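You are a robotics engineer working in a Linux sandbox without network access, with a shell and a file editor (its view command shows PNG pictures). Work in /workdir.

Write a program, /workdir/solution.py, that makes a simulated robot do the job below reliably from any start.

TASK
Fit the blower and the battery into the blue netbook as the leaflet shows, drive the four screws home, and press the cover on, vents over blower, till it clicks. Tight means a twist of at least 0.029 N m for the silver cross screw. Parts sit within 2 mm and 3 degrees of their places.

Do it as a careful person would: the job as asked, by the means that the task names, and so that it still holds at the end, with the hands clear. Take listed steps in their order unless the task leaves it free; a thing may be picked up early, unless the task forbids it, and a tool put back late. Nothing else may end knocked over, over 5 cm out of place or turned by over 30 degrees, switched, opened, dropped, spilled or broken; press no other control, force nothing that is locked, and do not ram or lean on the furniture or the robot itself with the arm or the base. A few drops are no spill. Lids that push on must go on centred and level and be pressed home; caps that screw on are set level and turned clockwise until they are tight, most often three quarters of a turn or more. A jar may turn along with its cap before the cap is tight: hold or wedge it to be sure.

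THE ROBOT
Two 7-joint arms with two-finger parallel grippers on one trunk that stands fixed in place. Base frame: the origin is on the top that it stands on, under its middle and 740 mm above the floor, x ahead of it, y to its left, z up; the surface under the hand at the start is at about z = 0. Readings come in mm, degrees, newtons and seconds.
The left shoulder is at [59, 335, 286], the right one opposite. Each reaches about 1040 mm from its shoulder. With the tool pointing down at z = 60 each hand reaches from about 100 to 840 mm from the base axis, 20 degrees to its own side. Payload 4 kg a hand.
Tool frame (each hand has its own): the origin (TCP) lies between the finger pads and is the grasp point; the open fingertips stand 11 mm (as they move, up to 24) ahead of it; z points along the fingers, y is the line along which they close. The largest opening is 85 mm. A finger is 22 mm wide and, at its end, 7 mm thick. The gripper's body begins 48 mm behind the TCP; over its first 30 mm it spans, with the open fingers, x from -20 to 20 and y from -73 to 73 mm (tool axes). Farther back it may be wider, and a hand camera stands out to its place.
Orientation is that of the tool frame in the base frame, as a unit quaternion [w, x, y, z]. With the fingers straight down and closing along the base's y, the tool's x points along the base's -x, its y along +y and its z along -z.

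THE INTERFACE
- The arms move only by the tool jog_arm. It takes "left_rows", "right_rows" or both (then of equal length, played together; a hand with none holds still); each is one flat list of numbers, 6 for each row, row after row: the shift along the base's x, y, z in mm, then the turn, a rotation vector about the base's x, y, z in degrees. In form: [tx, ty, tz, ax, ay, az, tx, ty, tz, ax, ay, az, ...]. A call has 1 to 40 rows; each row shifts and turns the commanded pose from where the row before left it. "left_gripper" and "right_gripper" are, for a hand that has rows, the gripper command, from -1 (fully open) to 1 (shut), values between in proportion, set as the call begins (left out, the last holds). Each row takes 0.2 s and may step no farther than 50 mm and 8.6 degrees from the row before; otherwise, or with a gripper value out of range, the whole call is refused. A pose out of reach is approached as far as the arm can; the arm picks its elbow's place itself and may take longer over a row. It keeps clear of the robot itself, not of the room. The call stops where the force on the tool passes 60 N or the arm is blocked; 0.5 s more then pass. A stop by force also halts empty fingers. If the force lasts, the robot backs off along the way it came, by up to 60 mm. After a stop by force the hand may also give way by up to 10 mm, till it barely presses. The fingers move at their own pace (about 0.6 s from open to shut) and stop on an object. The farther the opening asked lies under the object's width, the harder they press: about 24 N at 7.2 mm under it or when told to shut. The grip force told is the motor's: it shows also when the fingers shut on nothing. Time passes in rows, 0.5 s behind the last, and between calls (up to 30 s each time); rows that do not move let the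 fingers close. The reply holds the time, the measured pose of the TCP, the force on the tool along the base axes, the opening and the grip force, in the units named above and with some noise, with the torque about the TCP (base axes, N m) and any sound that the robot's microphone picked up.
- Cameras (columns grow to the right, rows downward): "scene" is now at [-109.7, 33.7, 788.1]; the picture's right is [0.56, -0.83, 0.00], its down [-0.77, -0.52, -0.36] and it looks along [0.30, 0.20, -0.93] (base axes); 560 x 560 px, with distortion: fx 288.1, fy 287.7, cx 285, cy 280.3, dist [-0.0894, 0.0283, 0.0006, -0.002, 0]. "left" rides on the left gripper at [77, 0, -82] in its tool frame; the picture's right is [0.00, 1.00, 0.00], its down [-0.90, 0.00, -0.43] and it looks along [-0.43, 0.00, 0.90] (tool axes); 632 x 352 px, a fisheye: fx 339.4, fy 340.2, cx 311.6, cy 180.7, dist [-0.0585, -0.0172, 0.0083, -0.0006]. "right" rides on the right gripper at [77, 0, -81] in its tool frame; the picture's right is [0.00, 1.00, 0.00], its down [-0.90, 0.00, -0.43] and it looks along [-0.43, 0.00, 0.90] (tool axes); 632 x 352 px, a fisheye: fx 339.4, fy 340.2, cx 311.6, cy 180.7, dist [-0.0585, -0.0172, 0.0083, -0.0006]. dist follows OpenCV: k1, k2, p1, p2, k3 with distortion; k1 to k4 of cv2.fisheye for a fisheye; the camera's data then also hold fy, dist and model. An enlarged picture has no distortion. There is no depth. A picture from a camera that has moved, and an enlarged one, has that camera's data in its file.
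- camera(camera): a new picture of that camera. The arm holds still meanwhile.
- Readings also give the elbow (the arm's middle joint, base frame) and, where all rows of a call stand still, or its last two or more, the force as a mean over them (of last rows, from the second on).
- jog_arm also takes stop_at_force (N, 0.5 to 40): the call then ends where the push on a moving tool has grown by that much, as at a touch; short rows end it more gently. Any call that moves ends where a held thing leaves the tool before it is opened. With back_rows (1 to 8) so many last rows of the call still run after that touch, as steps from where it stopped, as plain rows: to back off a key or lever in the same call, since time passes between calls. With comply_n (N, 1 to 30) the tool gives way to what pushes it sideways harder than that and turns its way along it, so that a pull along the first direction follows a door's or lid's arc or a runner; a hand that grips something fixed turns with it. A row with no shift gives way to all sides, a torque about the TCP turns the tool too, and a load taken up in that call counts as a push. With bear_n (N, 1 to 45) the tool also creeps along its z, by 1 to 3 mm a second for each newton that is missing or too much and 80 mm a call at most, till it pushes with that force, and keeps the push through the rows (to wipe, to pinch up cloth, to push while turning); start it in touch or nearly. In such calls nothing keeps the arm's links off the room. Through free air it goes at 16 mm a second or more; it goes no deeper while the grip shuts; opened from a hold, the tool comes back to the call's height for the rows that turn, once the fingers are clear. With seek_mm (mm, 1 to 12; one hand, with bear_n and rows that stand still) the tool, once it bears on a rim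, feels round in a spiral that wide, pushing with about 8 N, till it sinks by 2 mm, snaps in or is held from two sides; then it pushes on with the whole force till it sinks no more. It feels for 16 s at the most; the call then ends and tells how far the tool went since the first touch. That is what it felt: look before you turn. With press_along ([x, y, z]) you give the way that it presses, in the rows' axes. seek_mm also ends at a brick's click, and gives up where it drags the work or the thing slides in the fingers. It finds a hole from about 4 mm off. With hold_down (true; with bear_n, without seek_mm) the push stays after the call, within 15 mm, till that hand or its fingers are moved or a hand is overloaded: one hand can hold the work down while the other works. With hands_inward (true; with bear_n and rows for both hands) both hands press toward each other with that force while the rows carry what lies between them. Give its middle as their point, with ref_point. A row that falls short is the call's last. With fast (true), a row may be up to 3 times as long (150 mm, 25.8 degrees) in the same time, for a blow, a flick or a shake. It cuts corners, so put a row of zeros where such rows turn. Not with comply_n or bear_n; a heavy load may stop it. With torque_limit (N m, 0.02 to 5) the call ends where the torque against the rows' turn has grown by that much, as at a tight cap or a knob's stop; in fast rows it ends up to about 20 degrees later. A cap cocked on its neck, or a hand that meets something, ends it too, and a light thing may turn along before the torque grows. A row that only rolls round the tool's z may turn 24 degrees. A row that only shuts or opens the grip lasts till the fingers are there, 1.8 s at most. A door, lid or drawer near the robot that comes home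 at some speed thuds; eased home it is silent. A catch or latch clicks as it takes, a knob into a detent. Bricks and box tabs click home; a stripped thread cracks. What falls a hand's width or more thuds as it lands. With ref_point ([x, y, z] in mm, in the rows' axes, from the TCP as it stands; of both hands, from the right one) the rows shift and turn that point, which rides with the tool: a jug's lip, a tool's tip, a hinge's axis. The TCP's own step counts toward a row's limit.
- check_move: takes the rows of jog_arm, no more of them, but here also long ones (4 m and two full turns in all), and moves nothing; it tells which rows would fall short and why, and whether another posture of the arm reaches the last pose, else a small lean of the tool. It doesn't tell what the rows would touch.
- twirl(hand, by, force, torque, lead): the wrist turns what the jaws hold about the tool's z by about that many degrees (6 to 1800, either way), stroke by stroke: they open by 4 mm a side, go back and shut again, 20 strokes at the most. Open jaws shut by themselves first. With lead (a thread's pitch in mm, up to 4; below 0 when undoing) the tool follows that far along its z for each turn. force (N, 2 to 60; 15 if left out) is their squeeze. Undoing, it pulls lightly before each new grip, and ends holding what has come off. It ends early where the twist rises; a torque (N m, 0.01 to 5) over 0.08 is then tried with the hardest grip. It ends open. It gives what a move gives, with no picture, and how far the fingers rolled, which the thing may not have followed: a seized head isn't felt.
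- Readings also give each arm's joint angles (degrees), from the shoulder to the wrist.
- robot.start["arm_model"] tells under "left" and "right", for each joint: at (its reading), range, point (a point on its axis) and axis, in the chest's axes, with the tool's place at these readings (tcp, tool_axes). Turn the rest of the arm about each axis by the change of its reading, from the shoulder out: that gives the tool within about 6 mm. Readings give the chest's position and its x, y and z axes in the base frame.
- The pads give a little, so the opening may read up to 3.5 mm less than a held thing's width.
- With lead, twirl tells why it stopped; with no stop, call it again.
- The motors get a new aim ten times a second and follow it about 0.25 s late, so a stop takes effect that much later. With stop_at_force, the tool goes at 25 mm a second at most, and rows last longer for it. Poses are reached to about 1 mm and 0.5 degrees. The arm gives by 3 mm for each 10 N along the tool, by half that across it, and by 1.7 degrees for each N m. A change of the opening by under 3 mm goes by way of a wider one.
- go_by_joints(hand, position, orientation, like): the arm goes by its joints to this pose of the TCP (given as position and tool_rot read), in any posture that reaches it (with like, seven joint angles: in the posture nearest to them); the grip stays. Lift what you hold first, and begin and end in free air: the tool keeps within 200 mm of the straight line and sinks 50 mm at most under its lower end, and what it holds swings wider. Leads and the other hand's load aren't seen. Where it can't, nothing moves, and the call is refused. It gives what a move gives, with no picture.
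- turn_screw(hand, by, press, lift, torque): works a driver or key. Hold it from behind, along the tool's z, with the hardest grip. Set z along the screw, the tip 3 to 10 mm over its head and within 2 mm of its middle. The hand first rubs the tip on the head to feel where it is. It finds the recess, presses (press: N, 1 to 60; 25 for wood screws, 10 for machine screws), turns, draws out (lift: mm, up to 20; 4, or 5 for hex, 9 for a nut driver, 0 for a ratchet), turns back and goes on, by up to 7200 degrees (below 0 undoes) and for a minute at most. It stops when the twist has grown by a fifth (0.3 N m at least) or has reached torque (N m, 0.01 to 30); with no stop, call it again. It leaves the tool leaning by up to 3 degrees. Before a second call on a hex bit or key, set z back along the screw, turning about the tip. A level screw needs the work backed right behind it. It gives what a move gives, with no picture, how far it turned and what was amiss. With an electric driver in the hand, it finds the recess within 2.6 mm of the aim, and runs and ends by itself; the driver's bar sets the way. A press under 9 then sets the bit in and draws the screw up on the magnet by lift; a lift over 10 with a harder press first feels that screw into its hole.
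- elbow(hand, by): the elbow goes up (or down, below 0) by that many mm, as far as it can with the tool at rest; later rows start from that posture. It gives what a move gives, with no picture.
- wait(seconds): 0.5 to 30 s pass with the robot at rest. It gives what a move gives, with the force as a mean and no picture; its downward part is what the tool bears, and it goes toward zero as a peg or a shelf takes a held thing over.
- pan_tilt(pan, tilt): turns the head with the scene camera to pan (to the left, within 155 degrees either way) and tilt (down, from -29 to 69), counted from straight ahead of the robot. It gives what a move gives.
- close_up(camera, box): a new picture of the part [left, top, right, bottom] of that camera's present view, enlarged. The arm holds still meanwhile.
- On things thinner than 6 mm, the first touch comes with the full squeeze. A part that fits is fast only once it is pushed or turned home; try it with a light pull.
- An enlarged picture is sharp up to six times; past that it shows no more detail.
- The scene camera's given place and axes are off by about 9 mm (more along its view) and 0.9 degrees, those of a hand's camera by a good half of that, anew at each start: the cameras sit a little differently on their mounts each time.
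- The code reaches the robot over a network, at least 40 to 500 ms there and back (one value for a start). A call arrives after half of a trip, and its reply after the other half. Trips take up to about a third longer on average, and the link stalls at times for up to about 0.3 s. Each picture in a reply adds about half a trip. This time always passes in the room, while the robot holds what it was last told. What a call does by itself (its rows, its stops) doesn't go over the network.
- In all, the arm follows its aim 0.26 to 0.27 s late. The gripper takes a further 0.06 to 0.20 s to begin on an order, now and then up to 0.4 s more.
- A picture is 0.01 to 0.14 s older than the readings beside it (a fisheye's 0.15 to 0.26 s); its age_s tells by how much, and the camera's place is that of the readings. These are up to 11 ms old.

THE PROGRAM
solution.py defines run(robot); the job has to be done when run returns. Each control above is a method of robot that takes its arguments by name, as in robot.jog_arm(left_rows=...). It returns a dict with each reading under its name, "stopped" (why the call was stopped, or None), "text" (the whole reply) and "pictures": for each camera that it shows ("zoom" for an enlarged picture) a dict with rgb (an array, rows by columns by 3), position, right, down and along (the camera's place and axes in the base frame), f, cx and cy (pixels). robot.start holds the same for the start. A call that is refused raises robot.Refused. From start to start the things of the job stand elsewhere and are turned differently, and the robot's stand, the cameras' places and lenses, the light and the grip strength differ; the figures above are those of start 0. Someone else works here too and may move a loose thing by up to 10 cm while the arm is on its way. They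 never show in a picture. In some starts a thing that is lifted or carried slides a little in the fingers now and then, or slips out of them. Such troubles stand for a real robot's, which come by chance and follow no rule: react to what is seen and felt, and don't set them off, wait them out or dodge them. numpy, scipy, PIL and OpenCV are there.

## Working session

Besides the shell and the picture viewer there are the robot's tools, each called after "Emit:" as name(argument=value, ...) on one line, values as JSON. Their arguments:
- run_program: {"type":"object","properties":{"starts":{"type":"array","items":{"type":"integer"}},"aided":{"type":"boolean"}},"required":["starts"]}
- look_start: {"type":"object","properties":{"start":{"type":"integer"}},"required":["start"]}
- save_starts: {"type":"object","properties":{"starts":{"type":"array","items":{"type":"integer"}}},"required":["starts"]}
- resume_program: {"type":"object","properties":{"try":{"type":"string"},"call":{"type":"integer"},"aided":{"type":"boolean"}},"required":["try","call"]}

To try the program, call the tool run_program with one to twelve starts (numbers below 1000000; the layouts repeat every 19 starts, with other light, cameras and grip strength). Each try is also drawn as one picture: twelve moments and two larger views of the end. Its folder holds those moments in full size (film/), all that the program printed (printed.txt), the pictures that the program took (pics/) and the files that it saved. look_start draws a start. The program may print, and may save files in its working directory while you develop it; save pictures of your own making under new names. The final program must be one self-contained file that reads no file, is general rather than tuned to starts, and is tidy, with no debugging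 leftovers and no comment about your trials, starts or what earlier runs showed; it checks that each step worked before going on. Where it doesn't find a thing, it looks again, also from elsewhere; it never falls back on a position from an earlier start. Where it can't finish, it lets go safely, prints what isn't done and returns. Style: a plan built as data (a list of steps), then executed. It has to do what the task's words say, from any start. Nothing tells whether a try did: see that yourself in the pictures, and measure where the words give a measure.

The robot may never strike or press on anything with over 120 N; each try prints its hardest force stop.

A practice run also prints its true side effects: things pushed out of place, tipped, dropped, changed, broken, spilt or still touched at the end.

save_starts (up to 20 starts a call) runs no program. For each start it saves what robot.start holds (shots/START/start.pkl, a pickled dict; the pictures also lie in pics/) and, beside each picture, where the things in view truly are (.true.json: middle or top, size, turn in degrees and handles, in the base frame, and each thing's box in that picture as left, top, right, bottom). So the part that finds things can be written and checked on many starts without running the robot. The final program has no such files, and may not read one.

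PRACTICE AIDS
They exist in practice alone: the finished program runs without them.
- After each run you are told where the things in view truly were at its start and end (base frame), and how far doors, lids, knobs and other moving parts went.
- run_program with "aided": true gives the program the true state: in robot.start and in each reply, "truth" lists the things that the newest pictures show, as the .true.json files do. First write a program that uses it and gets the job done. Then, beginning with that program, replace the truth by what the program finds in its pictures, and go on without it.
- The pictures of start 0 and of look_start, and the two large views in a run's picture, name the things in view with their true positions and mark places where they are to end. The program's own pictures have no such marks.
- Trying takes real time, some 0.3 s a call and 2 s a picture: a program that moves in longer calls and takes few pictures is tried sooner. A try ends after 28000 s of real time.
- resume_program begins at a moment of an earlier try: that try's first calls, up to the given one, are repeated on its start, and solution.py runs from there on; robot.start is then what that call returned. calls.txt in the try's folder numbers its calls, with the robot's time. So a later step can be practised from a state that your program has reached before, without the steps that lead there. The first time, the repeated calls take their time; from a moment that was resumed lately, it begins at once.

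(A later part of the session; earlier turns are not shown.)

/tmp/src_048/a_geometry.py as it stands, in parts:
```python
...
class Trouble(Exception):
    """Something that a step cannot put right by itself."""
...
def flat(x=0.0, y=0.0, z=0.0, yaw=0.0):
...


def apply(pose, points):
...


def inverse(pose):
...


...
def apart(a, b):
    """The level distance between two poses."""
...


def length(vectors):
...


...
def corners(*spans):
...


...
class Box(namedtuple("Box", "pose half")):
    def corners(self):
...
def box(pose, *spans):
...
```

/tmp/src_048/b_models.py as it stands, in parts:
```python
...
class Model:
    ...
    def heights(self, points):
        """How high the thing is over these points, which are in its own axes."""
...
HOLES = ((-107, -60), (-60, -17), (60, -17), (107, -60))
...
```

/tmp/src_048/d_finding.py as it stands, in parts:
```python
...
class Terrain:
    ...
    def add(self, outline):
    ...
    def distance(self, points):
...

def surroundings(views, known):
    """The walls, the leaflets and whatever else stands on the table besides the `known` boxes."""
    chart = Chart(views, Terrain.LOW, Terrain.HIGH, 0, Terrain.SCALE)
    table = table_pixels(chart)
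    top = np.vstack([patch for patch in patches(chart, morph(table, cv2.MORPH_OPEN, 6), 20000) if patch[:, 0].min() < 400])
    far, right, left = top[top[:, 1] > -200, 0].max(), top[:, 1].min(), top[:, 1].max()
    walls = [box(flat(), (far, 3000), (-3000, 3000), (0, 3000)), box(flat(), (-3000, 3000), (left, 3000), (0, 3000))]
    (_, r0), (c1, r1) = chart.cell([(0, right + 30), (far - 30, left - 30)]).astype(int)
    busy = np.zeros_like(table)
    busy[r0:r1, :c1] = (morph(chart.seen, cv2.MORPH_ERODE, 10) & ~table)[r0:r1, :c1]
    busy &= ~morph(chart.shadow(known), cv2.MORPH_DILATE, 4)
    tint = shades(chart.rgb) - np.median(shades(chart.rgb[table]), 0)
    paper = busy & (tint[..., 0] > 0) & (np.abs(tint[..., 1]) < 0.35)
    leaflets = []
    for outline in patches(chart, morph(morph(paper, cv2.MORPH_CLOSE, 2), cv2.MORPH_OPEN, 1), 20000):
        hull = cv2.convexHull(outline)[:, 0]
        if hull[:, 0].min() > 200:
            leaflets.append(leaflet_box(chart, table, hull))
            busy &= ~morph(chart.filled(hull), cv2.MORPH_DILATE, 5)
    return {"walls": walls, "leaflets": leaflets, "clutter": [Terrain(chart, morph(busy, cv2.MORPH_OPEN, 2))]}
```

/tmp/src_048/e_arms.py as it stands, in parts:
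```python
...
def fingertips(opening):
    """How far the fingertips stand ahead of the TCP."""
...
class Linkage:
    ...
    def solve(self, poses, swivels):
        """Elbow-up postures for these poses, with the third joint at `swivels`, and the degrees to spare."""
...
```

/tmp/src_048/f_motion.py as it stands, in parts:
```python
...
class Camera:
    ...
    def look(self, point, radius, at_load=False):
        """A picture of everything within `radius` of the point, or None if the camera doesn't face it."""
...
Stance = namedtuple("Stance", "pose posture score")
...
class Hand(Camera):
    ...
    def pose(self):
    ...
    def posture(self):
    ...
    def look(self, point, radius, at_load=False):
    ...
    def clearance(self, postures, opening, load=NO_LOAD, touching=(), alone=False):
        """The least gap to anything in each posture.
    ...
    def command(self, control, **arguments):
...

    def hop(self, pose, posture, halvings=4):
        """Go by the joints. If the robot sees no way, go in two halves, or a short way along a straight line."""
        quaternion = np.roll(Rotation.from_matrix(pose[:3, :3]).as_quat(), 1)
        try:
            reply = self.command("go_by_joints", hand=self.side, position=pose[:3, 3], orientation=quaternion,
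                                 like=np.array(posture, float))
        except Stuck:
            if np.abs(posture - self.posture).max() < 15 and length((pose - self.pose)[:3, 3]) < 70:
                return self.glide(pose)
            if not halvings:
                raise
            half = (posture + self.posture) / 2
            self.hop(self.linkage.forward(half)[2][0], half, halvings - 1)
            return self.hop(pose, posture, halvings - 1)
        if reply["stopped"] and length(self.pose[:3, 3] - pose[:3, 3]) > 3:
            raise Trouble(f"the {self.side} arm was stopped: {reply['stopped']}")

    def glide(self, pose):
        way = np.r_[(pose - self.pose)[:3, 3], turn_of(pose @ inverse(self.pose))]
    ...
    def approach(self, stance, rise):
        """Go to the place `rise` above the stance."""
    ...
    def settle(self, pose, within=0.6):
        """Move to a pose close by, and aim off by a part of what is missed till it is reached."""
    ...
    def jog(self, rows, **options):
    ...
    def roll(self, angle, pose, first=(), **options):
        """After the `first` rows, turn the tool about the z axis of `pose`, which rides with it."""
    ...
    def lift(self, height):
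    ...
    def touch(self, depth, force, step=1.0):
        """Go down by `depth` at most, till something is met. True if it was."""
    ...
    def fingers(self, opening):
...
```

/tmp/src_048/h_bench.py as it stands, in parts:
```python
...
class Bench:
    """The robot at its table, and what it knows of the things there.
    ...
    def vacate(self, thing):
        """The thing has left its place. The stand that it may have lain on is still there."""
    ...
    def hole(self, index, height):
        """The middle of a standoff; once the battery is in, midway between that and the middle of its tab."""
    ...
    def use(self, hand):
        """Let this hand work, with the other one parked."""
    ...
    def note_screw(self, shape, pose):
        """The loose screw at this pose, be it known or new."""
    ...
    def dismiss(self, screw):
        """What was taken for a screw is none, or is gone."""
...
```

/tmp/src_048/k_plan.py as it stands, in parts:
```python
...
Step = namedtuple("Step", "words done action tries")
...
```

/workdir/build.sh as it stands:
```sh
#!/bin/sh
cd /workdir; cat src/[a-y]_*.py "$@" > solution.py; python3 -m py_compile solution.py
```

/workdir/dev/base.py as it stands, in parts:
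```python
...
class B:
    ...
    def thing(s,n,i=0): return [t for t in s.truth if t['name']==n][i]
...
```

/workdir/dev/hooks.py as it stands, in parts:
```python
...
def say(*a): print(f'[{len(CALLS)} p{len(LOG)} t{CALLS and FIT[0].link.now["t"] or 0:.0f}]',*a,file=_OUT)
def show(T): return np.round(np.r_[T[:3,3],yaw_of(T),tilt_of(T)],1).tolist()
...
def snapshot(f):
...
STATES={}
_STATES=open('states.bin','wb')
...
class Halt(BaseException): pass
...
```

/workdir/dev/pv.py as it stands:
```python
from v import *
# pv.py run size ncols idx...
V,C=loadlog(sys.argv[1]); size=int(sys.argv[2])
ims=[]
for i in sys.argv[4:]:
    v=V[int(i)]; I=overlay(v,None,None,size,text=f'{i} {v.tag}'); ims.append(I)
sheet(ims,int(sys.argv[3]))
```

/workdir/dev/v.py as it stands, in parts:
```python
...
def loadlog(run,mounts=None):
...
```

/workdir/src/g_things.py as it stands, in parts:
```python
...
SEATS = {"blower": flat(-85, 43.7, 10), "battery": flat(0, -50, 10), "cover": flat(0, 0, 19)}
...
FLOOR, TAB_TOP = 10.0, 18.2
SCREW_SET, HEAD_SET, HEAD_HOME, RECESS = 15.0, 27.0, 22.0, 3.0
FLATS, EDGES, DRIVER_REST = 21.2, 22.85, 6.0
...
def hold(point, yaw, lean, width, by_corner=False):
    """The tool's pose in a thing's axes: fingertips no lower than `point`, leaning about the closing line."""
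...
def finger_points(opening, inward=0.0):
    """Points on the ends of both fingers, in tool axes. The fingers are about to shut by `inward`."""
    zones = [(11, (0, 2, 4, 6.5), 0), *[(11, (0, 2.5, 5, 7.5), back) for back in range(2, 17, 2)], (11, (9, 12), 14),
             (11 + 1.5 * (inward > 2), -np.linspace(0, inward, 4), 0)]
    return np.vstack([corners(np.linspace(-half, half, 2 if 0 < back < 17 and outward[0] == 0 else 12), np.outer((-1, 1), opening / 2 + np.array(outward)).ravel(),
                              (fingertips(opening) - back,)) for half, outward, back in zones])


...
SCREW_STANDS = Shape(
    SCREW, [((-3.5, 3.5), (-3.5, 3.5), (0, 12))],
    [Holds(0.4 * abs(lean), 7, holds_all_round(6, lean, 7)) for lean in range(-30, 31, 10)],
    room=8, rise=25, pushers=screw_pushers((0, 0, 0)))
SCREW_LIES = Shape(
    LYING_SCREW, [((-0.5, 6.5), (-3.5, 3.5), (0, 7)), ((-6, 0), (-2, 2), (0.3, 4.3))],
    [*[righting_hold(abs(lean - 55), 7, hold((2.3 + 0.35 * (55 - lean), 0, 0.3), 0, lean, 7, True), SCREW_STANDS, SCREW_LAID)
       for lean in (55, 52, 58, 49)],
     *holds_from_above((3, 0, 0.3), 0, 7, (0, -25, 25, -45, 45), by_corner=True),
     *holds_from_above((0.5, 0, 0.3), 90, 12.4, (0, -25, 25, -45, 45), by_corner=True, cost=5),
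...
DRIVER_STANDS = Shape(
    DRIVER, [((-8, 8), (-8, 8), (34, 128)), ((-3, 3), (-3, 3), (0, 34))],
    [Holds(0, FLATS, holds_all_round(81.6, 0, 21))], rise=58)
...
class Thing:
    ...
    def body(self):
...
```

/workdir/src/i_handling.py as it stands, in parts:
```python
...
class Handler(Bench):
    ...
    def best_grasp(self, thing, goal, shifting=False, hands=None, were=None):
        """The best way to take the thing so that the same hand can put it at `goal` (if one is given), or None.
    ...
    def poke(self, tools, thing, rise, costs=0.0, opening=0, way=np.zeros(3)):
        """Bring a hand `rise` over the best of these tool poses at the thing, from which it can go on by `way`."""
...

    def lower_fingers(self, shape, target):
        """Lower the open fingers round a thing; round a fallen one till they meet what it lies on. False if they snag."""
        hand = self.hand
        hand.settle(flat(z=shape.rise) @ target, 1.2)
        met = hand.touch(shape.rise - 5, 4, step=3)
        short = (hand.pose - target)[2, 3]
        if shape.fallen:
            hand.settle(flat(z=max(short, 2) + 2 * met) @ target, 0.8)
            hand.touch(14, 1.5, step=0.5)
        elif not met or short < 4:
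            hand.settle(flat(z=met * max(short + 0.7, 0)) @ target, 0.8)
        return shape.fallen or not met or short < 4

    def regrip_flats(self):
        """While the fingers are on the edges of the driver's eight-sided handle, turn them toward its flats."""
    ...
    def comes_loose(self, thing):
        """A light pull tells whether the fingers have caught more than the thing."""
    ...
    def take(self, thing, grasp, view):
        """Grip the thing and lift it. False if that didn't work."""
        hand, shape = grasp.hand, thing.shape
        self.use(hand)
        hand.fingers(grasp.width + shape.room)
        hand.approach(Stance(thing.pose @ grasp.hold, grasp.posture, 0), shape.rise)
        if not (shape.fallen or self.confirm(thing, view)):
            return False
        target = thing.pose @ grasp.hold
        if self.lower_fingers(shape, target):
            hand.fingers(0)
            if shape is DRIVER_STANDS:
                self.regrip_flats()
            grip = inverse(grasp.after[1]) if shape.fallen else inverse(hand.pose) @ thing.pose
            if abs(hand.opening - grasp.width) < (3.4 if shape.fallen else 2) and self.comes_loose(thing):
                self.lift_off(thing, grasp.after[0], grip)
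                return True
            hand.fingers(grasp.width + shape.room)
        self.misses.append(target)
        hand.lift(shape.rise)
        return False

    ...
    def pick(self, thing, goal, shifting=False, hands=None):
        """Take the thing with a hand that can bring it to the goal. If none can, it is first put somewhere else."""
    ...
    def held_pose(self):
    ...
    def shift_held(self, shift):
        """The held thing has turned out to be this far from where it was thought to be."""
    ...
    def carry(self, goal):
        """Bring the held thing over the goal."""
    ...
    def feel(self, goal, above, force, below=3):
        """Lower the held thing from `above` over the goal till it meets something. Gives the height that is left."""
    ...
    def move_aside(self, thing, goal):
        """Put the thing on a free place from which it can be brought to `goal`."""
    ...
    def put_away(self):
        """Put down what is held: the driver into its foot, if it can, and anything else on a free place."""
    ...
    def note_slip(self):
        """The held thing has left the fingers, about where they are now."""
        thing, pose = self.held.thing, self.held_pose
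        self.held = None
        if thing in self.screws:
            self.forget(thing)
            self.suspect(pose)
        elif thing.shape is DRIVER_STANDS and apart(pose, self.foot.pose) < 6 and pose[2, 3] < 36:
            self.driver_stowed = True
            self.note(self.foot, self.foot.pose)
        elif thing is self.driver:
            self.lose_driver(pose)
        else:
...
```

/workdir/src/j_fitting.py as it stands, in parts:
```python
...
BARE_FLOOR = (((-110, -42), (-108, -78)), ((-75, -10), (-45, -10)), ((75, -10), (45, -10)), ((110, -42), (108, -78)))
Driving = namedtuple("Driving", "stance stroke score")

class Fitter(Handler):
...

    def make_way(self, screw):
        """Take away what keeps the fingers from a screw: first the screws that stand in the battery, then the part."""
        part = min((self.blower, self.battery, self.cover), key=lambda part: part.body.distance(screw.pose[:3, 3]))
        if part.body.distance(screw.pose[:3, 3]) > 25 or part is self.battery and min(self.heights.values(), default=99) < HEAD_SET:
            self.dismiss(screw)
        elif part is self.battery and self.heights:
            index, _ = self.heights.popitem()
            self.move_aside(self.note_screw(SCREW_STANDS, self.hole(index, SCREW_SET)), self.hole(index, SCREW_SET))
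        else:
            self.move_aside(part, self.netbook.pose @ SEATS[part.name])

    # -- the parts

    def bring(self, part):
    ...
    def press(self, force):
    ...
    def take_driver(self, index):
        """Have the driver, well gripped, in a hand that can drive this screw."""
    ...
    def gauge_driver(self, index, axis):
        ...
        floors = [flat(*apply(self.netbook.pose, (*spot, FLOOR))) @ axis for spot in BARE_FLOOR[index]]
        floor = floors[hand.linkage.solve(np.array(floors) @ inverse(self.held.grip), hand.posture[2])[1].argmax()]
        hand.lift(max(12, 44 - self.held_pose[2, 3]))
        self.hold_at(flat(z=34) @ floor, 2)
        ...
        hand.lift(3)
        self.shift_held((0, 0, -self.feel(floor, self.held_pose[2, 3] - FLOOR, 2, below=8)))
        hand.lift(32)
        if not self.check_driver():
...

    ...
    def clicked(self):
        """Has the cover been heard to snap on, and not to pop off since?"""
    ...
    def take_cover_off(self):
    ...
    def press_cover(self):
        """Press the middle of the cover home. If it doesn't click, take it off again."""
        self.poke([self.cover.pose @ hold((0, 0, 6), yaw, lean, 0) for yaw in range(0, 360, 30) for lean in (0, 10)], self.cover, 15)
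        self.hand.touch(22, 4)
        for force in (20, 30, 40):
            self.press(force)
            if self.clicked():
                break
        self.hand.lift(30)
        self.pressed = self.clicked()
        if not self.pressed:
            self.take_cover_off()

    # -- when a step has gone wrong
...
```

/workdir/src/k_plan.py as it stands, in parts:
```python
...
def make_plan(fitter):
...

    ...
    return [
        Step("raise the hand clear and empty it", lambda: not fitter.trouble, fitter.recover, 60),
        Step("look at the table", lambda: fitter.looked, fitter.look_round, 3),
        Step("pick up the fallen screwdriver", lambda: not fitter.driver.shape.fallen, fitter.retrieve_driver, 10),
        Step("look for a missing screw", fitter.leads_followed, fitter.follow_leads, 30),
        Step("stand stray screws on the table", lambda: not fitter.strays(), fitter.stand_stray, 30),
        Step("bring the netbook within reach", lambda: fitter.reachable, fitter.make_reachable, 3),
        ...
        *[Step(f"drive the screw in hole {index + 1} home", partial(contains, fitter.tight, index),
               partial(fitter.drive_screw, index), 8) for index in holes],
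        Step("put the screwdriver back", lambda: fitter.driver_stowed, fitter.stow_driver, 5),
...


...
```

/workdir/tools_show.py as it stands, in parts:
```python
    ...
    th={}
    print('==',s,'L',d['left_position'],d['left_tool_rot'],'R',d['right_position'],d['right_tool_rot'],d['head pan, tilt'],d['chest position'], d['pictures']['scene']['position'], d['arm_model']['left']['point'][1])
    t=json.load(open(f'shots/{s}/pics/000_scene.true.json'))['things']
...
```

```bash
cd /workdir; python3 - <<'E'
import re
def sub(path,a,b):
    s=open(path).read(); assert s.count(a)==1,(path,a,s.count(a)); open(path,'w').write(s.replace(a,b))
sub('src/g_things.py','''    zones = [(11, (0, 2, 4, 6.5), 0), *[(11, (0, 2.5, 5, 7.5), back) for back in range(2, 17, 2)], (11, (9, 12), 14),
             (11 + 1.5 * (inward > 2), -np.linspace(0, inward, 4), 0)]
    return np.vstack([corners(np.linspace(-half, half, 2 if 0 < back < 17 and outward[0] == 0 else 12), np.outer((-1, 1), opening / 2 + np.array(outward)).ravel(),
                              (fingertips(opening) - back,)) for half, outward, back in zones])
''','''    across = np.linspace(-11, 11, 12)
    zones = [(across, (0, 2, 4, 6.5), (0,)), ((-11, 11), (0, 2.5, 5, 7.5), range(2, 17, 2)), (across, (9, 12), (14,)),
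             (across * (1.14 if inward > 2 else 1), np.linspace(0, -inward, 4), (0,))]
    return np.vstack([corners(along, np.outer((-1, 1), np.add(opening / 2, outward)).ravel(), np.subtract(fingertips(opening), back))
                      for along, outward, back in zones])
''')
sub('src/d_finding.py','''    walls = [box(flat(), (far, 3000), (-3000, 3000), (0, 3000)), box(flat(), (-3000, 3000), (left, 3000), (0, 3000))]
''','''    walls = [box(flat(), along, across, (0, 3000)) for along, across in (
        ((far, 3000), (-3000, 3000)), ((-3000, 3000), (left, 3000)), ((far - WINDOW[0], 3000), (-3000, left - WINDOW[1])))]
''')
sub('src/d_finding.py','''def surroundings(views, known):
''','''# The window's corner juts into the room: how far it is from the back wall and from the left wall.
WINDOW = 165, 1120


def surroundings(views, known):
''')
sub('src/f_motion.py','''        """Go by the joints. If the robot sees no way, go in two halves, or a short way along a straight line."""
        quaternion = np.roll(Rotation.from_matrix(pose[:3, :3]).as_quat(), 1)
        try:
            reply = self.command("go_by_joints", hand=self.side, position=pose[:3, 3], orientation=quaternion,
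                                 like=np.array(posture, float))
''','''        """Go by the joints. If the robot sees no way, go in two halves, or a short way along a straight line.

        An arm that meets something goes back to where it set out.
        """
        outset = self.pose, self.posture
        try:
            reply = self.go(pose, posture)
            if "left the tool" in (reply["stopped"] or ""):
                reply = self.go(pose, posture)
''')
sub('src/f_motion.py','''        if reply["stopped"] and length(self.pose[:3, 3] - pose[:3, 3]) > 3:
            raise Trouble(f"the {self.side} arm was stopped: {reply['stopped']}")
''','''        if reply["stopped"] and length(self.pose[:3, 3] - pose[:3, 3]) > 3:
            self.go(*outset)
            raise Trouble(f"the {self.side} arm was stopped: {reply['stopped']}")
''')
sub('src/f_motion.py','''    def hop(self, pose, posture, halvings=4):
''','''    def go(self, pose, posture):
        return self.command("go_by_joints", hand=self.side, position=pose[:3, 3], like=np.array(posture, float),
                            orientation=np.roll(Rotation.from_matrix(pose[:3, :3]).as_quat(), 1))

    def hop(self, pose, posture, halvings=4):
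''')
sub('src/i_handling.py','''        elif thing.shape is DRIVER_STANDS and apart(pose, self.foot.pose) < 6 and pose[2, 3] < 36:
''','''        elif thing.shape is DRIVER_STANDS and apart(pose, self.foot.pose) < 25:
''')
sub('src/i_handling.py','''        """The held thing has left the fingers, about where they are now."""
''','''        """The held thing has left the fingers, about where they are now. The driver may have dropped into its foot."""
''')
sub('src/i_handling.py','''            hand.touch(14, 1.5, step=0.5)
        elif not met or short < 4:
            hand.settle(flat(z=met * max(short + 0.7, 0)) @ target, 0.8)
        return shape.fallen or not met or short < 4
''','''            hand.touch(14, 1.5, step=0.5)
            return (hand.pose - target)[2, 3] < 3.5 or self.netbook.body.distance(target[:3, 3] * (1, 1, 0.2)) > 0
        if not met or short < 4:
            hand.settle(flat(z=met * max(short + 0.7, 0)) @ target, 0.8)
        return not met or short < 4
''')
sub('src/j_fitting.py','''        floor = floors[hand.linkage.solve(np.array(floors) @ inverse(self.held.grip), hand.posture[2])[1].argmax()]
''','''        postures, spare = hand.linkage.solve(np.array(floors) @ inverse(self.held.grip), hand.posture[2])
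        floor = floors[np.argmax(np.minimum(spare, 12) + np.minimum(hand.clearance(postures, FLATS), 15))]
''')
sub('src/j_fitting.py','''        self.shift_held((0, 0, -self.feel(floor, self.held_pose[2, 3] - FLOOR, 2, below=8)))
''','''        if hand.touch(self.held_pose[2, 3] - FLOOR + 8, 2, step=0.6):
            self.shift_held((0, 0, FLOOR - self.held_pose[2, 3]))
''')
sub('src/j_fitting.py','''        """Press the middle of the cover home. If it doesn't click, take it off again."""
        self.poke([self.cover.pose @ hold((0, 0, 6), yaw, lean, 0) for yaw in range(0, 360, 30) for lean in (0, 10)], self.cover, 15)
        self.hand.touch(22, 4)
        for force in (20, 30, 40):
            self.press(force)
            if self.clicked():
                break
        self.hand.lift(30)
        self.pressed = self.clicked()
        if not self.pressed:
            self.take_cover_off()
''','''        """Press the cover home in its middle, and round about till it has clicked for good; or else take it off again."""
        for *spot, force in COVER_PRESSES:
            with contextlib.suppress(OutOfReach):
                self.poke([self.cover.pose @ hold((*spot, 6), yaw, lean, 0) for yaw in range(0, 360, 30) for lean in (0, 10)],
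                          self.cover, 15)
                self.hand.touch(22, 4)
                self.press(force)
                self.hand.lift(30)
                self.pressed = self.clicked()
                if self.pressed:
                    return
        self.take_cover_off()
''')
sub('src/j_fitting.py','''Driving = namedtuple(''','''COVER_PRESSES = (0, 0, 22), (0, 45, 30), (0, -45, 30), (90, -10, 30), (-90, -10, 30), (0, 0, 40)
Driving = namedtuple(''')
sub('src/k_plan.py','fitter.recover, 60)','fitter.recover, 100)')
sub('src/k_plan.py','index), 8) for index','index), 16) for index')
sub('src/k_plan.py','fitter.retrieve_driver, 10)','fitter.retrieve_driver, 20)')
sub('src/k_plan.py','fitter.stand_stray, 30)','fitter.stand_stray, 45)')
E
grep -n "left_wall\|walls" src/*.py; grep -n "^def corners" -A5 src/a_geometry.py; awk 'length>125{print FILENAME": "length}' src/*.py | sort | uniq -c | sort -k3 -n | tail; awk 'length>120' src/*.py | wc -l
```

```text
src/d_finding.py:237:    """The walls, the leaflets and whatever else stands on the table besides the `known` boxes."""
src/d_finding.py:242:    walls = [box(flat(), along, across, (0, 3000)) for along, across in (
src/d_finding.py:256:    return {"walls": walls, "leaflets": leaflets, "clutter": [Terrain(chart, morph(busy, cv2.MORPH_OPEN, 2))]}
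src/h_bench.py:154:        if "walls" not in self.room:
src/h_bench.py:156:        left_wall = self.room["walls"][1].corners()[:, 1].min()
src/h_bench.py:157:        for side, y in (("left", np.clip(left_wall - 330, 300, 620)), ("right", -460)):
79:def corners(*spans):
80-    return np.array(list(itertools.product(*spans)), float)
81-
82-
83-DOWN = frame(turn=(0, 180, 0))
84-
      1 src/j_fitting.py: 126
      1 src/d_finding.py: 128
      1 src/h_bench.py: 128
      1 src/f_motion.py: 129
      1 src/d_finding.py: 130
      2 src/j_fitting.py: 130
      1 src/g_things.py: 131
      1 src/h_bench.py: 132
      2 src/j_fitting.py: 132
      1 src/g_things.py: 133
32
```

```bash
cd /workdir; python3 - <<'E'
def sub(path,a,b):
    s=open(path).read(); assert s.count(a)==1,(path,a,s.count(a)); open(path,'w').write(s.replace(a,b))
sub('src/i_handling.py','''    def lower_fingers(self, shape, target):
        """Lower the open fingers round a thing; round a fallen one till they meet what it lies on. False if they snag."""
        hand = self.hand
''','''    def lower_fingers(self, thing, target):
        """Lower the open fingers round a thing; round a fallen one till they meet what it lies on. False if they snag."""
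        hand, shape = self.hand, thing.shape
''')
sub('src/i_handling.py','''            return (hand.pose - target)[2, 3] < 3.5 or self.netbook.body.distance(target[:3, 3] * (1, 1, 0.2)) > 0
''','''            return (hand.pose - target)[2, 3] < 3.5 or thing is self.driver or self.netbook.body.distance(thing.middle) > 0
''')
sub('src/i_handling.py','''        if self.lower_fingers(shape, target):
''','''        if self.lower_fingers(thing, target):
''')
sub('src/i_handling.py','''            if abs(hand.opening - grasp.width) < (3.4 if shape.fallen else 2) and self.comes_loose(thing):
''','''            width, slack = (8, 5.5) if shape is grasp.after[0] is SCREW_LIES else (grasp.width, 3.4 if shape.fallen else 2)
            if abs(hand.opening - width) < slack and self.comes_loose(thing):
''')
E
cat > dev/r.py <<'E'
RESUME=('048_start139',15); LIMIT=4
def _exp(f):
    for index in (1,0):
        hand=f.hand
        pose=f.hole(index,SCREW_SET); f.heights.pop(index); s=f.note_screw(SCREW_STANDS,pose)
        g=f.best_grasp(s,None); f.use(g.hand); hand=g.hand
        hand.fingers(15); hand.approach(Stance(s.pose@g.hold,g.posture,0),25)
        hand.look(s.middle,20)
        f.lower_fingers(s,s.pose@g.hold); hand.fingers(0)
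        for k in range(10):
            z=hand.pose[2,3]; r=hand.jog([[0,0,1.5,0,0,0]]*4,stop_at_force=3)
            say('pull',k,round(hand.pose[2,3]-z,1),hand.opening,r[hand.side+'_contact_force'],r['stopped'],hand.posture.round())
            if not r['stopped']: break
            if index==0:
                r=hand.command('twirl',hand=hand.side,by=-360 if k%2==0 else 360,lead=-0.5,force=15); say(r['text'][-400:].replace('\n',' '))
                if hand.opening>8: hand.fingers(0)
                continue
            if k%2 and k:
                hand.fingers(15); hand.settle(s.pose@g.hold); hand.fingers(0)
            r=hand.roll(45,s.pose); say(r['text'][-200:].replace('\n',' '),r[hand.side+'_torque'])
        if r['stopped']: hand.fingers(15)
        hand.lift(20); hand.look(apply(hand.pose,(0,0,25)),30)
        if 3<hand.opening<9:
            f.hold(s,inverse(g.hold)); f.vacate(s); f.put_away()
    raise Halt()
_mp=make_plan
def make_plan(f):
    _mp(f); return [Step('exp',lambda:False,lambda:_exp(f),1)]
E
./build.sh dev/hooks.py dev/r.py
```

```text
(no output)
```

Emit:
resume_program(try="048_start139", call=380, aided=true)

```text
start 139: the program ran to its end; ended at 842 s after 27 calls; force stops 0; side effects: none; picture: runs/052_start139/film.png
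truly, at the start (base frame, mm): netbook blower middle [243.0, -72.0, 4.0], turned -146.0 degrees; flat netbook battery middle [250.0, 78.0, 17.0], turned 0.0 degrees; silver cross screw middle [72.0, 105.0, 6.0], turned -47.0 degrees; silver cross screw middle [89.0, -116.0, 6.0], turned -48.0 degrees; silver cross screw middle [65.0, 218.0, 6.0], turned 98.0 degrees; blue netbook cover middle [105.0, 659.0, 22.0], turned 15.0 degrees; green cross screwdriver middle [336.0, -53.0, 70.0], turned -87.0 degrees; leaflet middle [512.0, 262.0, 133.0], turned -91.0 degrees; screwdriver foot middle [335.0, -53.0, 20.0], turned -87.0 degrees; battery rest middle [250.0, 71.0, 6.0], turned 0.0 degrees; blue netbook middle [235.0, 300.0, 13.0], turned -90.0 degrees; screw rail middle [150.0, -35.0, 9.0], turned -90.0 degrees; cover rest middle [125.0, 582.0, 10.0], turned 116.0 degrees
truly, at the end (base frame, mm): netbook blower middle [293.0, 384.0, 14.0], turned -89.0 degrees; flat netbook battery middle [208.0, 297.0, 15.0], turned -89.0 degrees; silver cross screw middle [190.0, 404.0, 21.0], turned -140.0 degrees; silver cross screw middle [233.0, 243.0, 25.0], turned -164.0 degrees; silver cross screw middle [101.0, 235.0, 3.0], turned 129.0 degrees; blue netbook cover middle [105.0, 659.0, 22.0], turned 15.0 degrees; blue netbook middle [252.0, 298.0, 13.0], turned -89.0 degrees; cover rest middle [125.0, 582.0, 10.0], turned 116.0 degrees; leaflet middle [512.0, 262.0, 133.0], turned -91.0 degrees; battery rest middle [250.0, 72.0, 6.0], turned 0.0 degrees; screw rail middle [150.0, -35.0, 9.0], turned -90.0 degrees
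```

```bash
cd /workdir; cut -c1-330 runs/052_start139/trace.txt
```

```text
[0 p0 t0]   best_grasp screw 50 -> Grasp(right [0.0, 0.0, 30.6, -30.0, 0.0] [76.0, 73.0, 0.0, 27.0, 0.0, 80.0, 74.0] 29)
[1 p0 t775]   jog {'right_gripper': 0.647887323943662} [266.9, 188.7, 111.7, 134.9, 155.0] j3,7 [-4.0, 99.0] open 14.8 [-0.6, -0.1, -0.2] [0.02, -0.01, 0.02] 
[7 p1 t785]   lower_fingers screw 50 [234.2, 360.8, 45.6, 150.0, 180.0] -> True
[8 p1 t787]   jog {'right_gripper': 1.0} [234.0, 360.9, 45.2, 149.9, 179.8] j3,7 [1.0, 74.0] open 0.0 [0.3, -0.1, -0.2] [0.01, 0.03, -0.01] 
[9 p1 t788] pull 0 6.4 0.0 [-0.2, -0.2, -0.8] None [76. 73.  1. 26. -1. 81. 74.]
[12 p2 t791]   best_grasp screw 51 -> Grasp(right [-2.5, 4.4, 32.2, 120.0, 10.0] [77.0, 73.0, 0.0, 27.0, -7.0, 73.0, -136.0] 25)
[13 p2 t793]   jog {'right_gripper': 0.647887323943662} [234.2, 360.3, 71.0, 149.9, 179.8] j3,7 [1.0, 74.0] open 15.0 [-0.5, -0.5, 0.6] [-0.02, -0.01, 0.04] 
[20 p3 t812]   lower_fingers screw 51 [188.2, 411.8, 47.2, -60.0, 170.0] -> True
[21 p3 t813]   jog {'right_gripper': 1.0} [188.5, 411.9, 47.3, -59.9, 170.0] j3,7 [2.0, -135.0] open 7.2 [0.3, 0.5, 0.3] [0.0, 0.0, 0.01] 
[22 p3 t815] pull 0 0.1 7.2 [-0.4, -2.0, 0.0] stopped in row 4 (right hand): the force on the tool changed by as much as was asked; the commanded pose now lies on the row's line, as far along as the tool got [  78.   73.    2.   27.   -9.   73. -135.]
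[23 p3 t837]  force: [-0.42, -0.04, 1.42] right_torque: [-0.01, 0.0, -0.01] right_opening: 0.3 right_gripper_force: 33.1 right_joint angles: [78.5, 69.7, 5.0, 34.2, -12.0, 68.5, -142.7] right_elbow: [138.5, 54.3, 431.1] chest position: [-0.0, 0.1, 285.9] chest axes: [[1.0, 0.0, 0.0], [0.0, 1.0, 0.0], [0.0, 0.0, 1.0]] head pan, t
[24 p3 t839] pull 1 5.7 0.3 [0.2, -0.2, 0.7] None [  78.   69.    5.   34.  -12.   69. -143.]
[27 p4 t841] HALT
[27 p4 t841] END wall 42 cpu 1 MB 398 {'jog_arm': (9, 9), 'go_by_joints': (9, 9), 'wait': (4, 2), 'close_up': (4, 5), 'twirl': (1, 17)}
```

```bash
cd /workdir/dev; python3 - <<'E'
from v import *
V,C=loadlog('052_start139')
for c in C[20:25]: print(c[0],c[1],c[2]['text'][:700].replace('\n',' | '),c[2]['right_position'],'\n')
for v in V: print([ (t['centre'],t['yaw'],t.get('tilt')) for t in v.truth if 'silver' in t['name']])
E
python3 pv.py 052_start139 400 4 0 1 2 3
```

```text
jog_arm {'right_rows': array([0., 0., 0., 0., 0., 0.]), 'right_gripper': 1.0} t: 813.3 | left_position: [294.4, 329.7, 1016.4] | left_tool_rot: [0.757, -0.104, 0.634, -0.121] | left_contact_force: [-0.2, -0.1, 0.8] | left_mean force: [-0.22, -0.21, -0.38] | left_torque: [-0.03, 0.04, -0.01] | left_opening: 58.8 | left_gripper_force: 0.0 | left_joint angles: [-1.0, -25.1, 0.3, 45.2, -1.2, 59.8, 162.2] | left_elbow: [-118.0, 334.0, 669.4] | right_position: [188.5, 411.9, 47.3] | right_tool_rot: [-0.044, 0.863, -0.497, -0.075] | right_contact_force: [0.3, 0.5, 0.3] | right_mean force: [0.48, 0.27, 0.2] | right_torque: [0.0, 0.0, 0.01] | right_opening: 7.2 | right_gripper_force: 40.9 | right_joint angles: [77.8, 73.3, 2.1, 26.8, -9.1, 72.8, -135.1] | right_elbow: [150.6, 60.5, 407.6] | right joints allow a tu [188.5, 411.9, 47.3] 

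jog_arm {'right_rows': array([[0. , 0. , 1.5, 0. , 0. , 0. ],
       [0. , 0. , 1.5, 0. , 0. , 0. ],
       [0. , 0. , 1.5, 0. , 0. , 0. ],
       [0. , 0. , 1.5, 0. , 0. , 0. ]]), 'stop_at_force': 3} t: 814.8 | left_position: [294.4, 329.7, 1016.4] | left_tool_rot: [0.757, -0.104, 0.634, -0.121] | left_contact_force: [-0.2, -0.4, 0.0] | left_torque: [0.02, -0.02, -0.01] | left_opening: 58.8 | left_gripper_force: 0.0 | left_joint angles: [-1.0, -25.1, 0.3, 45.2, -1.2, 59.8, 162.2] | left_elbow: [-118.0, 334.0, 669.4] | right_position: [187.8, 411.5, 47.4] | right_tool_rot: [-0.043, 0.863, -0.497, -0.075] | right_contact_force: [-0.4, -2.0, 0.0] | right_torque: [0.02, 0.03, -0.01] | right_opening: 7.2 | right_gripper_force: 41.0 | right_joint angles: [77.8, 73.3, 2.1, 26.7, -9.1, 72.9, -135.1] | right_elbow: [150.6, 60.5, 407.6] | right joints allow a turn about the tool's z of: [40.0, -240.0] | chest position: [-0.0, 0.1, 2 [187.8, 411.5, 47.4] 

twirl {'hand': 'right', 'by': -360, 'lead': -0.5, 'force': 15} t: 837.1 | left_position: [294.4, 329.7, 1016.4] | left_tool_rot: [0.757, -0.104, 0.634, -0.121] | left_contact_force: [0.4, -0.7, 0.1] | left_mean force: [0.22, -0.2, 0.05] | left_torque: [-0.05, -0.01, 0.03] | left_opening: 58.8 | left_gripper_force: 0.0 | left_joint angles: [-1.0, -25.1, 0.3, 45.2, -1.2, 59.8, 162.2] | left_elbow: [-118.0, 334.0, 669.4] | right_position: [188.9, 402.9, 51.3] | right_tool_rot: [-0.044, 0.819, -0.566, -0.079] | right_contact_force: [-0.6, 0.8, -0.2] | right_mean force: [-0.42, -0.04, 1.42] | right_torque: [-0.01, 0.0, -0.01] | right_opening: 0.3 | right_gripper_force: 33.1 | right_joint angles: [78.5, 69.7, 5.0, 34.2, -12.0, 68.5, -142.7] | right_elbow: [138.5, 54.3, 431.1] | chest position: [- [188.9, 402.9, 51.3] 

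jog_arm {'right_rows': array([[0. , 0. , 1.5, 0. , 0. , 0. ],
       [0. , 0. , 1.5, 0. , 0. , 0. ],
       [0. , 0. , 1.5, 0. , 0. , 0. ],
       [0. , 0. , 1.5, 0. , 0. , 0. ]]), 'stop_at_force': 3} t: 838.8 | left_position: [294.5, 329.7, 1016.4] | left_tool_rot: [0.757, -0.104, 0.634, -0.121] | left_contact_force: [1.0, 0.1, 0.3] | left_torque: [0.0, -0.01, 0.04] | left_opening: 58.8 | left_gripper_force: 0.1 | left_joint angles: [-1.0, -25.1, 0.3, 45.2, -1.2, 59.8, 162.2] | left_elbow: [-118.0, 334.0, 669.4] | right_position: [188.6, 402.7, 57.0] | right_tool_rot: [-0.044, 0.819, -0.566, -0.079] | right_contact_force: [0.2, -0.2, 0.7] | right_torque: [0.02, 0.02, 0.01] | right_opening: 0.3 | right_gripper_force: 32.7 | right_joint angles: [78.5, 69.3, 5.0, 34.1, -12.0, 68.9, -142.8] | right_elbow: [143.1, 54.7, 435.9] | right joints allow a turn about the tool's z of: [40.0, -240.0] | chest position: [-0.0, 0.1, 285.9] [188.6, 402.7, 57.0] 

go_by_joints {'hand': 'right', 'position': array([188.6, 402.7,  77. ]), 'like': array([  78.56,   68.36,    5.  ,   32.69,  -11.82,   71.25, -143.27]), 'orientation': array([-0.04,  0.82, -0.57, -0.08])} t: 839.9 | left_position: [294.4, 329.7, 1016.4] | left_tool_rot: [0.757, -0.104, 0.634, -0.121] | left_contact_force: [-0.2, -0.4, 0.5] | left_torque: [0.02, 0.0, 0.0] | left_opening: 58.8 | left_gripper_force: 0.0 | left_joint angles: [-1.0, -25.1, 0.3, 45.2, -1.2, 59.8, 162.2] | left_elbow: [-118.0, 334.0, 669.4] | right_position: [188.7, 402.4, 77.0] | right_tool_rot: [-0.044, 0.819, -0.566, -0.079] | right_contact_force: [-0.3, 0.0, -0.8] | right_torque: [0.01, -0.03, 0.03] | right_opening: 0.3 | right_gripper_force: 32.7 | right_joint angles: [78.5, 68.2, 5.1, 32.9, -11.9, 71.2, -143.1] | right_elbow: [143.6, 50.0, 444.1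] | chest position: [-0.0, 0.1, 285.9] | chest axes: [[1.0, 0.0, 0.0], [0.0, 1.0, 0.0], [0.0, 0.0, 1.0 [188.7, 402.4, 77.0] 

[([192.0, 407.0, 21.0], -46.0, 0), ([234.0, 245.0, 25.0], -164.0, 0), ([89.0, -116.0, 6.0], -48.0, 0), ([101.0, 235.0, 3.0], 129.0, 75)]
[([192.0, 407.0, 21.0], -46.0, 0), ([234.0, 245.0, 25.0], -164.0, 0), ([89.0, -116.0, 6.0], -48.0, 0), ([101.0, 235.0, 3.0], 129.0, 75)]
[([192.0, 407.0, 21.0], -46.0, 0), ([234.0, 245.0, 25.0], -164.0, 0), ([89.0, -116.0, 6.0], -48.0, 0), ([101.0, 235.0, 3.0], 129.0, 75)]
[([190.0, 404.0, 21.0], -140.0, 0), ([233.0, 243.0, 25.0], -164.0, 0), ([89.0, -116.0, 6.0], -48.0, 0), ([101.0, 235.0, 3.0], 129.0, 75)]
```

```bash
cd /workdir; cat > dev/r.py <<'E'
RESUME=('048_start139',15); LIMIT=4
def _exp(f):
    for index in (0,):
        hand=f.hand
        pose=f.hole(index,SCREW_SET); f.heights.pop(index); s=f.note_screw(SCREW_STANDS,pose)
        g=f.best_grasp(s,None); f.use(g.hand); hand=g.hand
        hand.fingers(15); hand.approach(Stance(s.pose@g.hold,g.posture,0),25)
        hand.look(s.middle,20)
        f.lower_fingers(s,s.pose@g.hold); hand.fingers(0)
        for k in range(20):
            z=hand.pose[2,3]; r=hand.jog([[0,0,1.5,0,0,0]]*4,stop_at_force=3)
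            hand.look(s.middle,20)
            say('pull',k,round(hand.pose[2,3]-z,1),hand.opening,r[hand.side+'_contact_force'],(r['stopped'] or '')[:20],hand.posture.round(),[(t['centre'],t['yaw']) for t in TRUTH[0] if 'silver' in t['name'] and abs(t['centre'][1]-407)<20])
            if not r['stopped']: break
            if k:
                hand.fingers(15); hand.settle(s.pose@g.hold); hand.fingers(0)
            r=hand.roll(34,s.pose); say(r['stopped'],r[hand.side+'_torque'])
        if r['stopped']: hand.fingers(15)
        hand.lift(20); hand.look(apply(hand.pose,(0,0,25)),30)
    raise Halt()
_mp=make_plan
def make_plan(f):
    _mp(f); return [Step('exp',lambda:False,lambda:_exp(f),1)]
E
./build.sh dev/hooks.py dev/r.py
```

```text
(no output)
```

Emit:
resume_program(try="048_start139", call=380, aided=true)

```text
start 139: the program ran to its end; ended at 829 s after 32 calls; force stops 0; side effects: none; picture: runs/053_start139/film.png
truly, at the start (base frame, mm): netbook blower middle [243.0, -72.0, 4.0], turned -146.0 degrees; flat netbook battery middle [250.0, 78.0, 17.0], turned 0.0 degrees; silver cross screw middle [72.0, 105.0, 6.0], turned -47.0 degrees; silver cross screw middle [89.0, -116.0, 6.0], turned -48.0 degrees; silver cross screw middle [65.0, 218.0, 6.0], turned 98.0 degrees; blue netbook cover middle [105.0, 659.0, 22.0], turned 15.0 degrees; green cross screwdriver middle [336.0, -53.0, 70.0], turned -87.0 degrees; leaflet middle [512.0, 262.0, 133.0], turned -91.0 degrees; screwdriver foot middle [335.0, -53.0, 20.0], turned -87.0 degrees; battery rest middle [250.0, 71.0, 6.0], turned 0.0 degrees; blue netbook middle [235.0, 300.0, 13.0], turned -90.0 degrees; screw rail middle [150.0, -35.0, 9.0], turned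 -90.0 degrees; cover rest middle [125.0, 582.0, 10.0], turned 116.0 degrees
truly, at the end (base frame, mm): netbook blower middle [296.0, 383.0, 14.0], turned -89.0 degrees; flat netbook battery middle [210.0, 296.0, 15.0], turned -89.0 degrees; silver cross screw middle [193.0, 404.0, 21.0], turned -42.0 degrees; silver cross screw middle [235.0, 242.0, 25.0], turned -164.0 degrees; silver cross screw middle [101.0, 235.0, 3.0], turned 129.0 degrees; blue netbook cover middle [105.0, 659.0, 22.0], turned 15.0 degrees; blue netbook middle [254.0, 297.0, 13.0], turned -89.0 degrees; cover rest middle [125.0, 582.0, 10.0], turned 116.0 degrees; leaflet middle [512.0, 262.0, 133.0], turned -91.0 degrees; battery rest middle [250.0, 72.0, 6.0], turned 0.0 degrees
```

```bash
cd /workdir; grep -E "pull|None \[|END|CRASH|TROUBLE" runs/053_start139/trace.txt | cut -c1-230
```

```text
[11 p2 t798] pull 0 0.1 7.4 [-0.5, -1.8, 0.1] stopped in row 4 (ri [  78.   73.    0.   27.   -8.   73. -136.] [([191.0, 406.0, 21.0], -46.0)]
[12 p2 t801] None [0.03, 0.11, 0.01]
[15 p3 t804] pull 1 0.1 6.6 [-3.4, 3.0, -0.2] stopped in row 2 (ri [  76.   84.   -4.    2.   -6.   92. -102.] [([192.0, 404.0, 21.0], -44.0)]
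[19 p3 t812] None [0.07, 0.0, -0.01]
[22 p4 t816] pull 2 1.6 0.1 [0.7, 1.3, 0.6] stopped in row 4 (ri [  76.   84.    1.    2.  -10.   92. -103.] [([192.0, 404.0, 21.0], -42.0)]
[29 p5 t826] pull 3 6.0 0.0 [0.2, 0.4, -1.2]  [  76.   77.   -0.   17.   -9.   81. -115.] [([193.0, 404.0, 21.0], -42.0)]
[32 p6 t829] END wall 50 cpu 1 MB 398 {'jog_arm': (14, 24), 'go_by_joints': (6, 10), 'wait': (6, 7), 'close_up': (6, 8)}
```

```bash
cd /workdir; python3 - <<'E'
def sub(path,a,b):
    s=open(path).read(); assert s.count(a)==1,(path,a,s.count(a)); open(path,'w').write(s.replace(a,b))
s=open('src/j_fitting.py').read()
a=s.index('    def make_way'); b=s.index('    # -- the parts')
s=s[:a]+'''    def make_way(self, screw):
        """Take away the part that keeps the fingers from a screw. The battery is fast once a screw stands in it."""
        part = min((self.blower, self.battery, self.cover), key=lambda part: part.body.distance(screw.pose[:3, 3]))
        if part.body.distance(screw.pose[:3, 3]) > 25 or part is self.battery and self.heights:
            self.dismiss(screw)
        else:
            self.move_aside(part, self.netbook.pose @ SEATS[part.name])

'''+s[b:]
open('src/j_fitting.py','w').write(s)
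E
cat > dev/d.py <<'E'
_mp=make_plan
def make_plan(f):
    plan=_mp(f); seed=int(abs(f.link.now['right_position'][0]*10+f.link.now['left_position'][1]*10)); rng=np.random.default_rng(seed)
    driver=seed%10<2
    def drop():
        if driver:
            f.take_driver(int(rng.integers(4))); k=rng.uniform(0.1,1.1)
            spot=flat(*(f.foot.pose[:2,3]*(1-k)+k*f.hole(int(rng.integers(4)),0)[:2,3]),20)
        else:
            screw=min(f.screws,key=lambda s:apart(s.pose,f.hole(1,0))); f.pick(screw,f.hole(1,SCREW_SET))
            if rng.random()<0.5: uv=np.array(HOLES[rng.integers(1,4)])+rng.normal(size=2)*7; z=6
            else: uv=rng.uniform((-135,-95),(135,10)); z=rng.uniform(10,40)
            spot=flat(*apply(f.netbook.pose,(*uv,0))[:2],z)
            say('DROP AT',np.round(uv),round(z))
        f.carry(spot); f.hand.fingers(f.hand.opening+9); say('DROP',show(f.held_pose))
        raise Trouble('test drop')
    k=next(i for i,s in enumerate(plan) if ('blower' if driver else 'hole 2') in s.words)
    def late():
        if f.link.now['t']>1650: raise Halt()
        return True
    def act():
        n=len(STATES); TAG[0]=str(n); _pk.dump(snapshot(f),_STATES); _STATES.flush(); STATES[n]=None; say('STEP',n,'drop test')
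        try: drop()
        except Trouble as e: say('TROUBLE',repr(e)); raise
    return [Step('late',late,None,1)]+plan[:k]+[Step('drop test',lambda:False,act,99)]+plan[k:]
_leads=Bench.leads_followed
def _lf(self):
    if self.link.now['t']>1700: raise Halt()
    return _leads(self)
Bench.leads_followed=_lf
E
./build.sh dev/hooks.py dev/d.py; free -m
```

```text
               total        used        free      shared  buff/cache   available
Mem:            3984         396        3294          13         550        3588
Swap:              0           0           0
```

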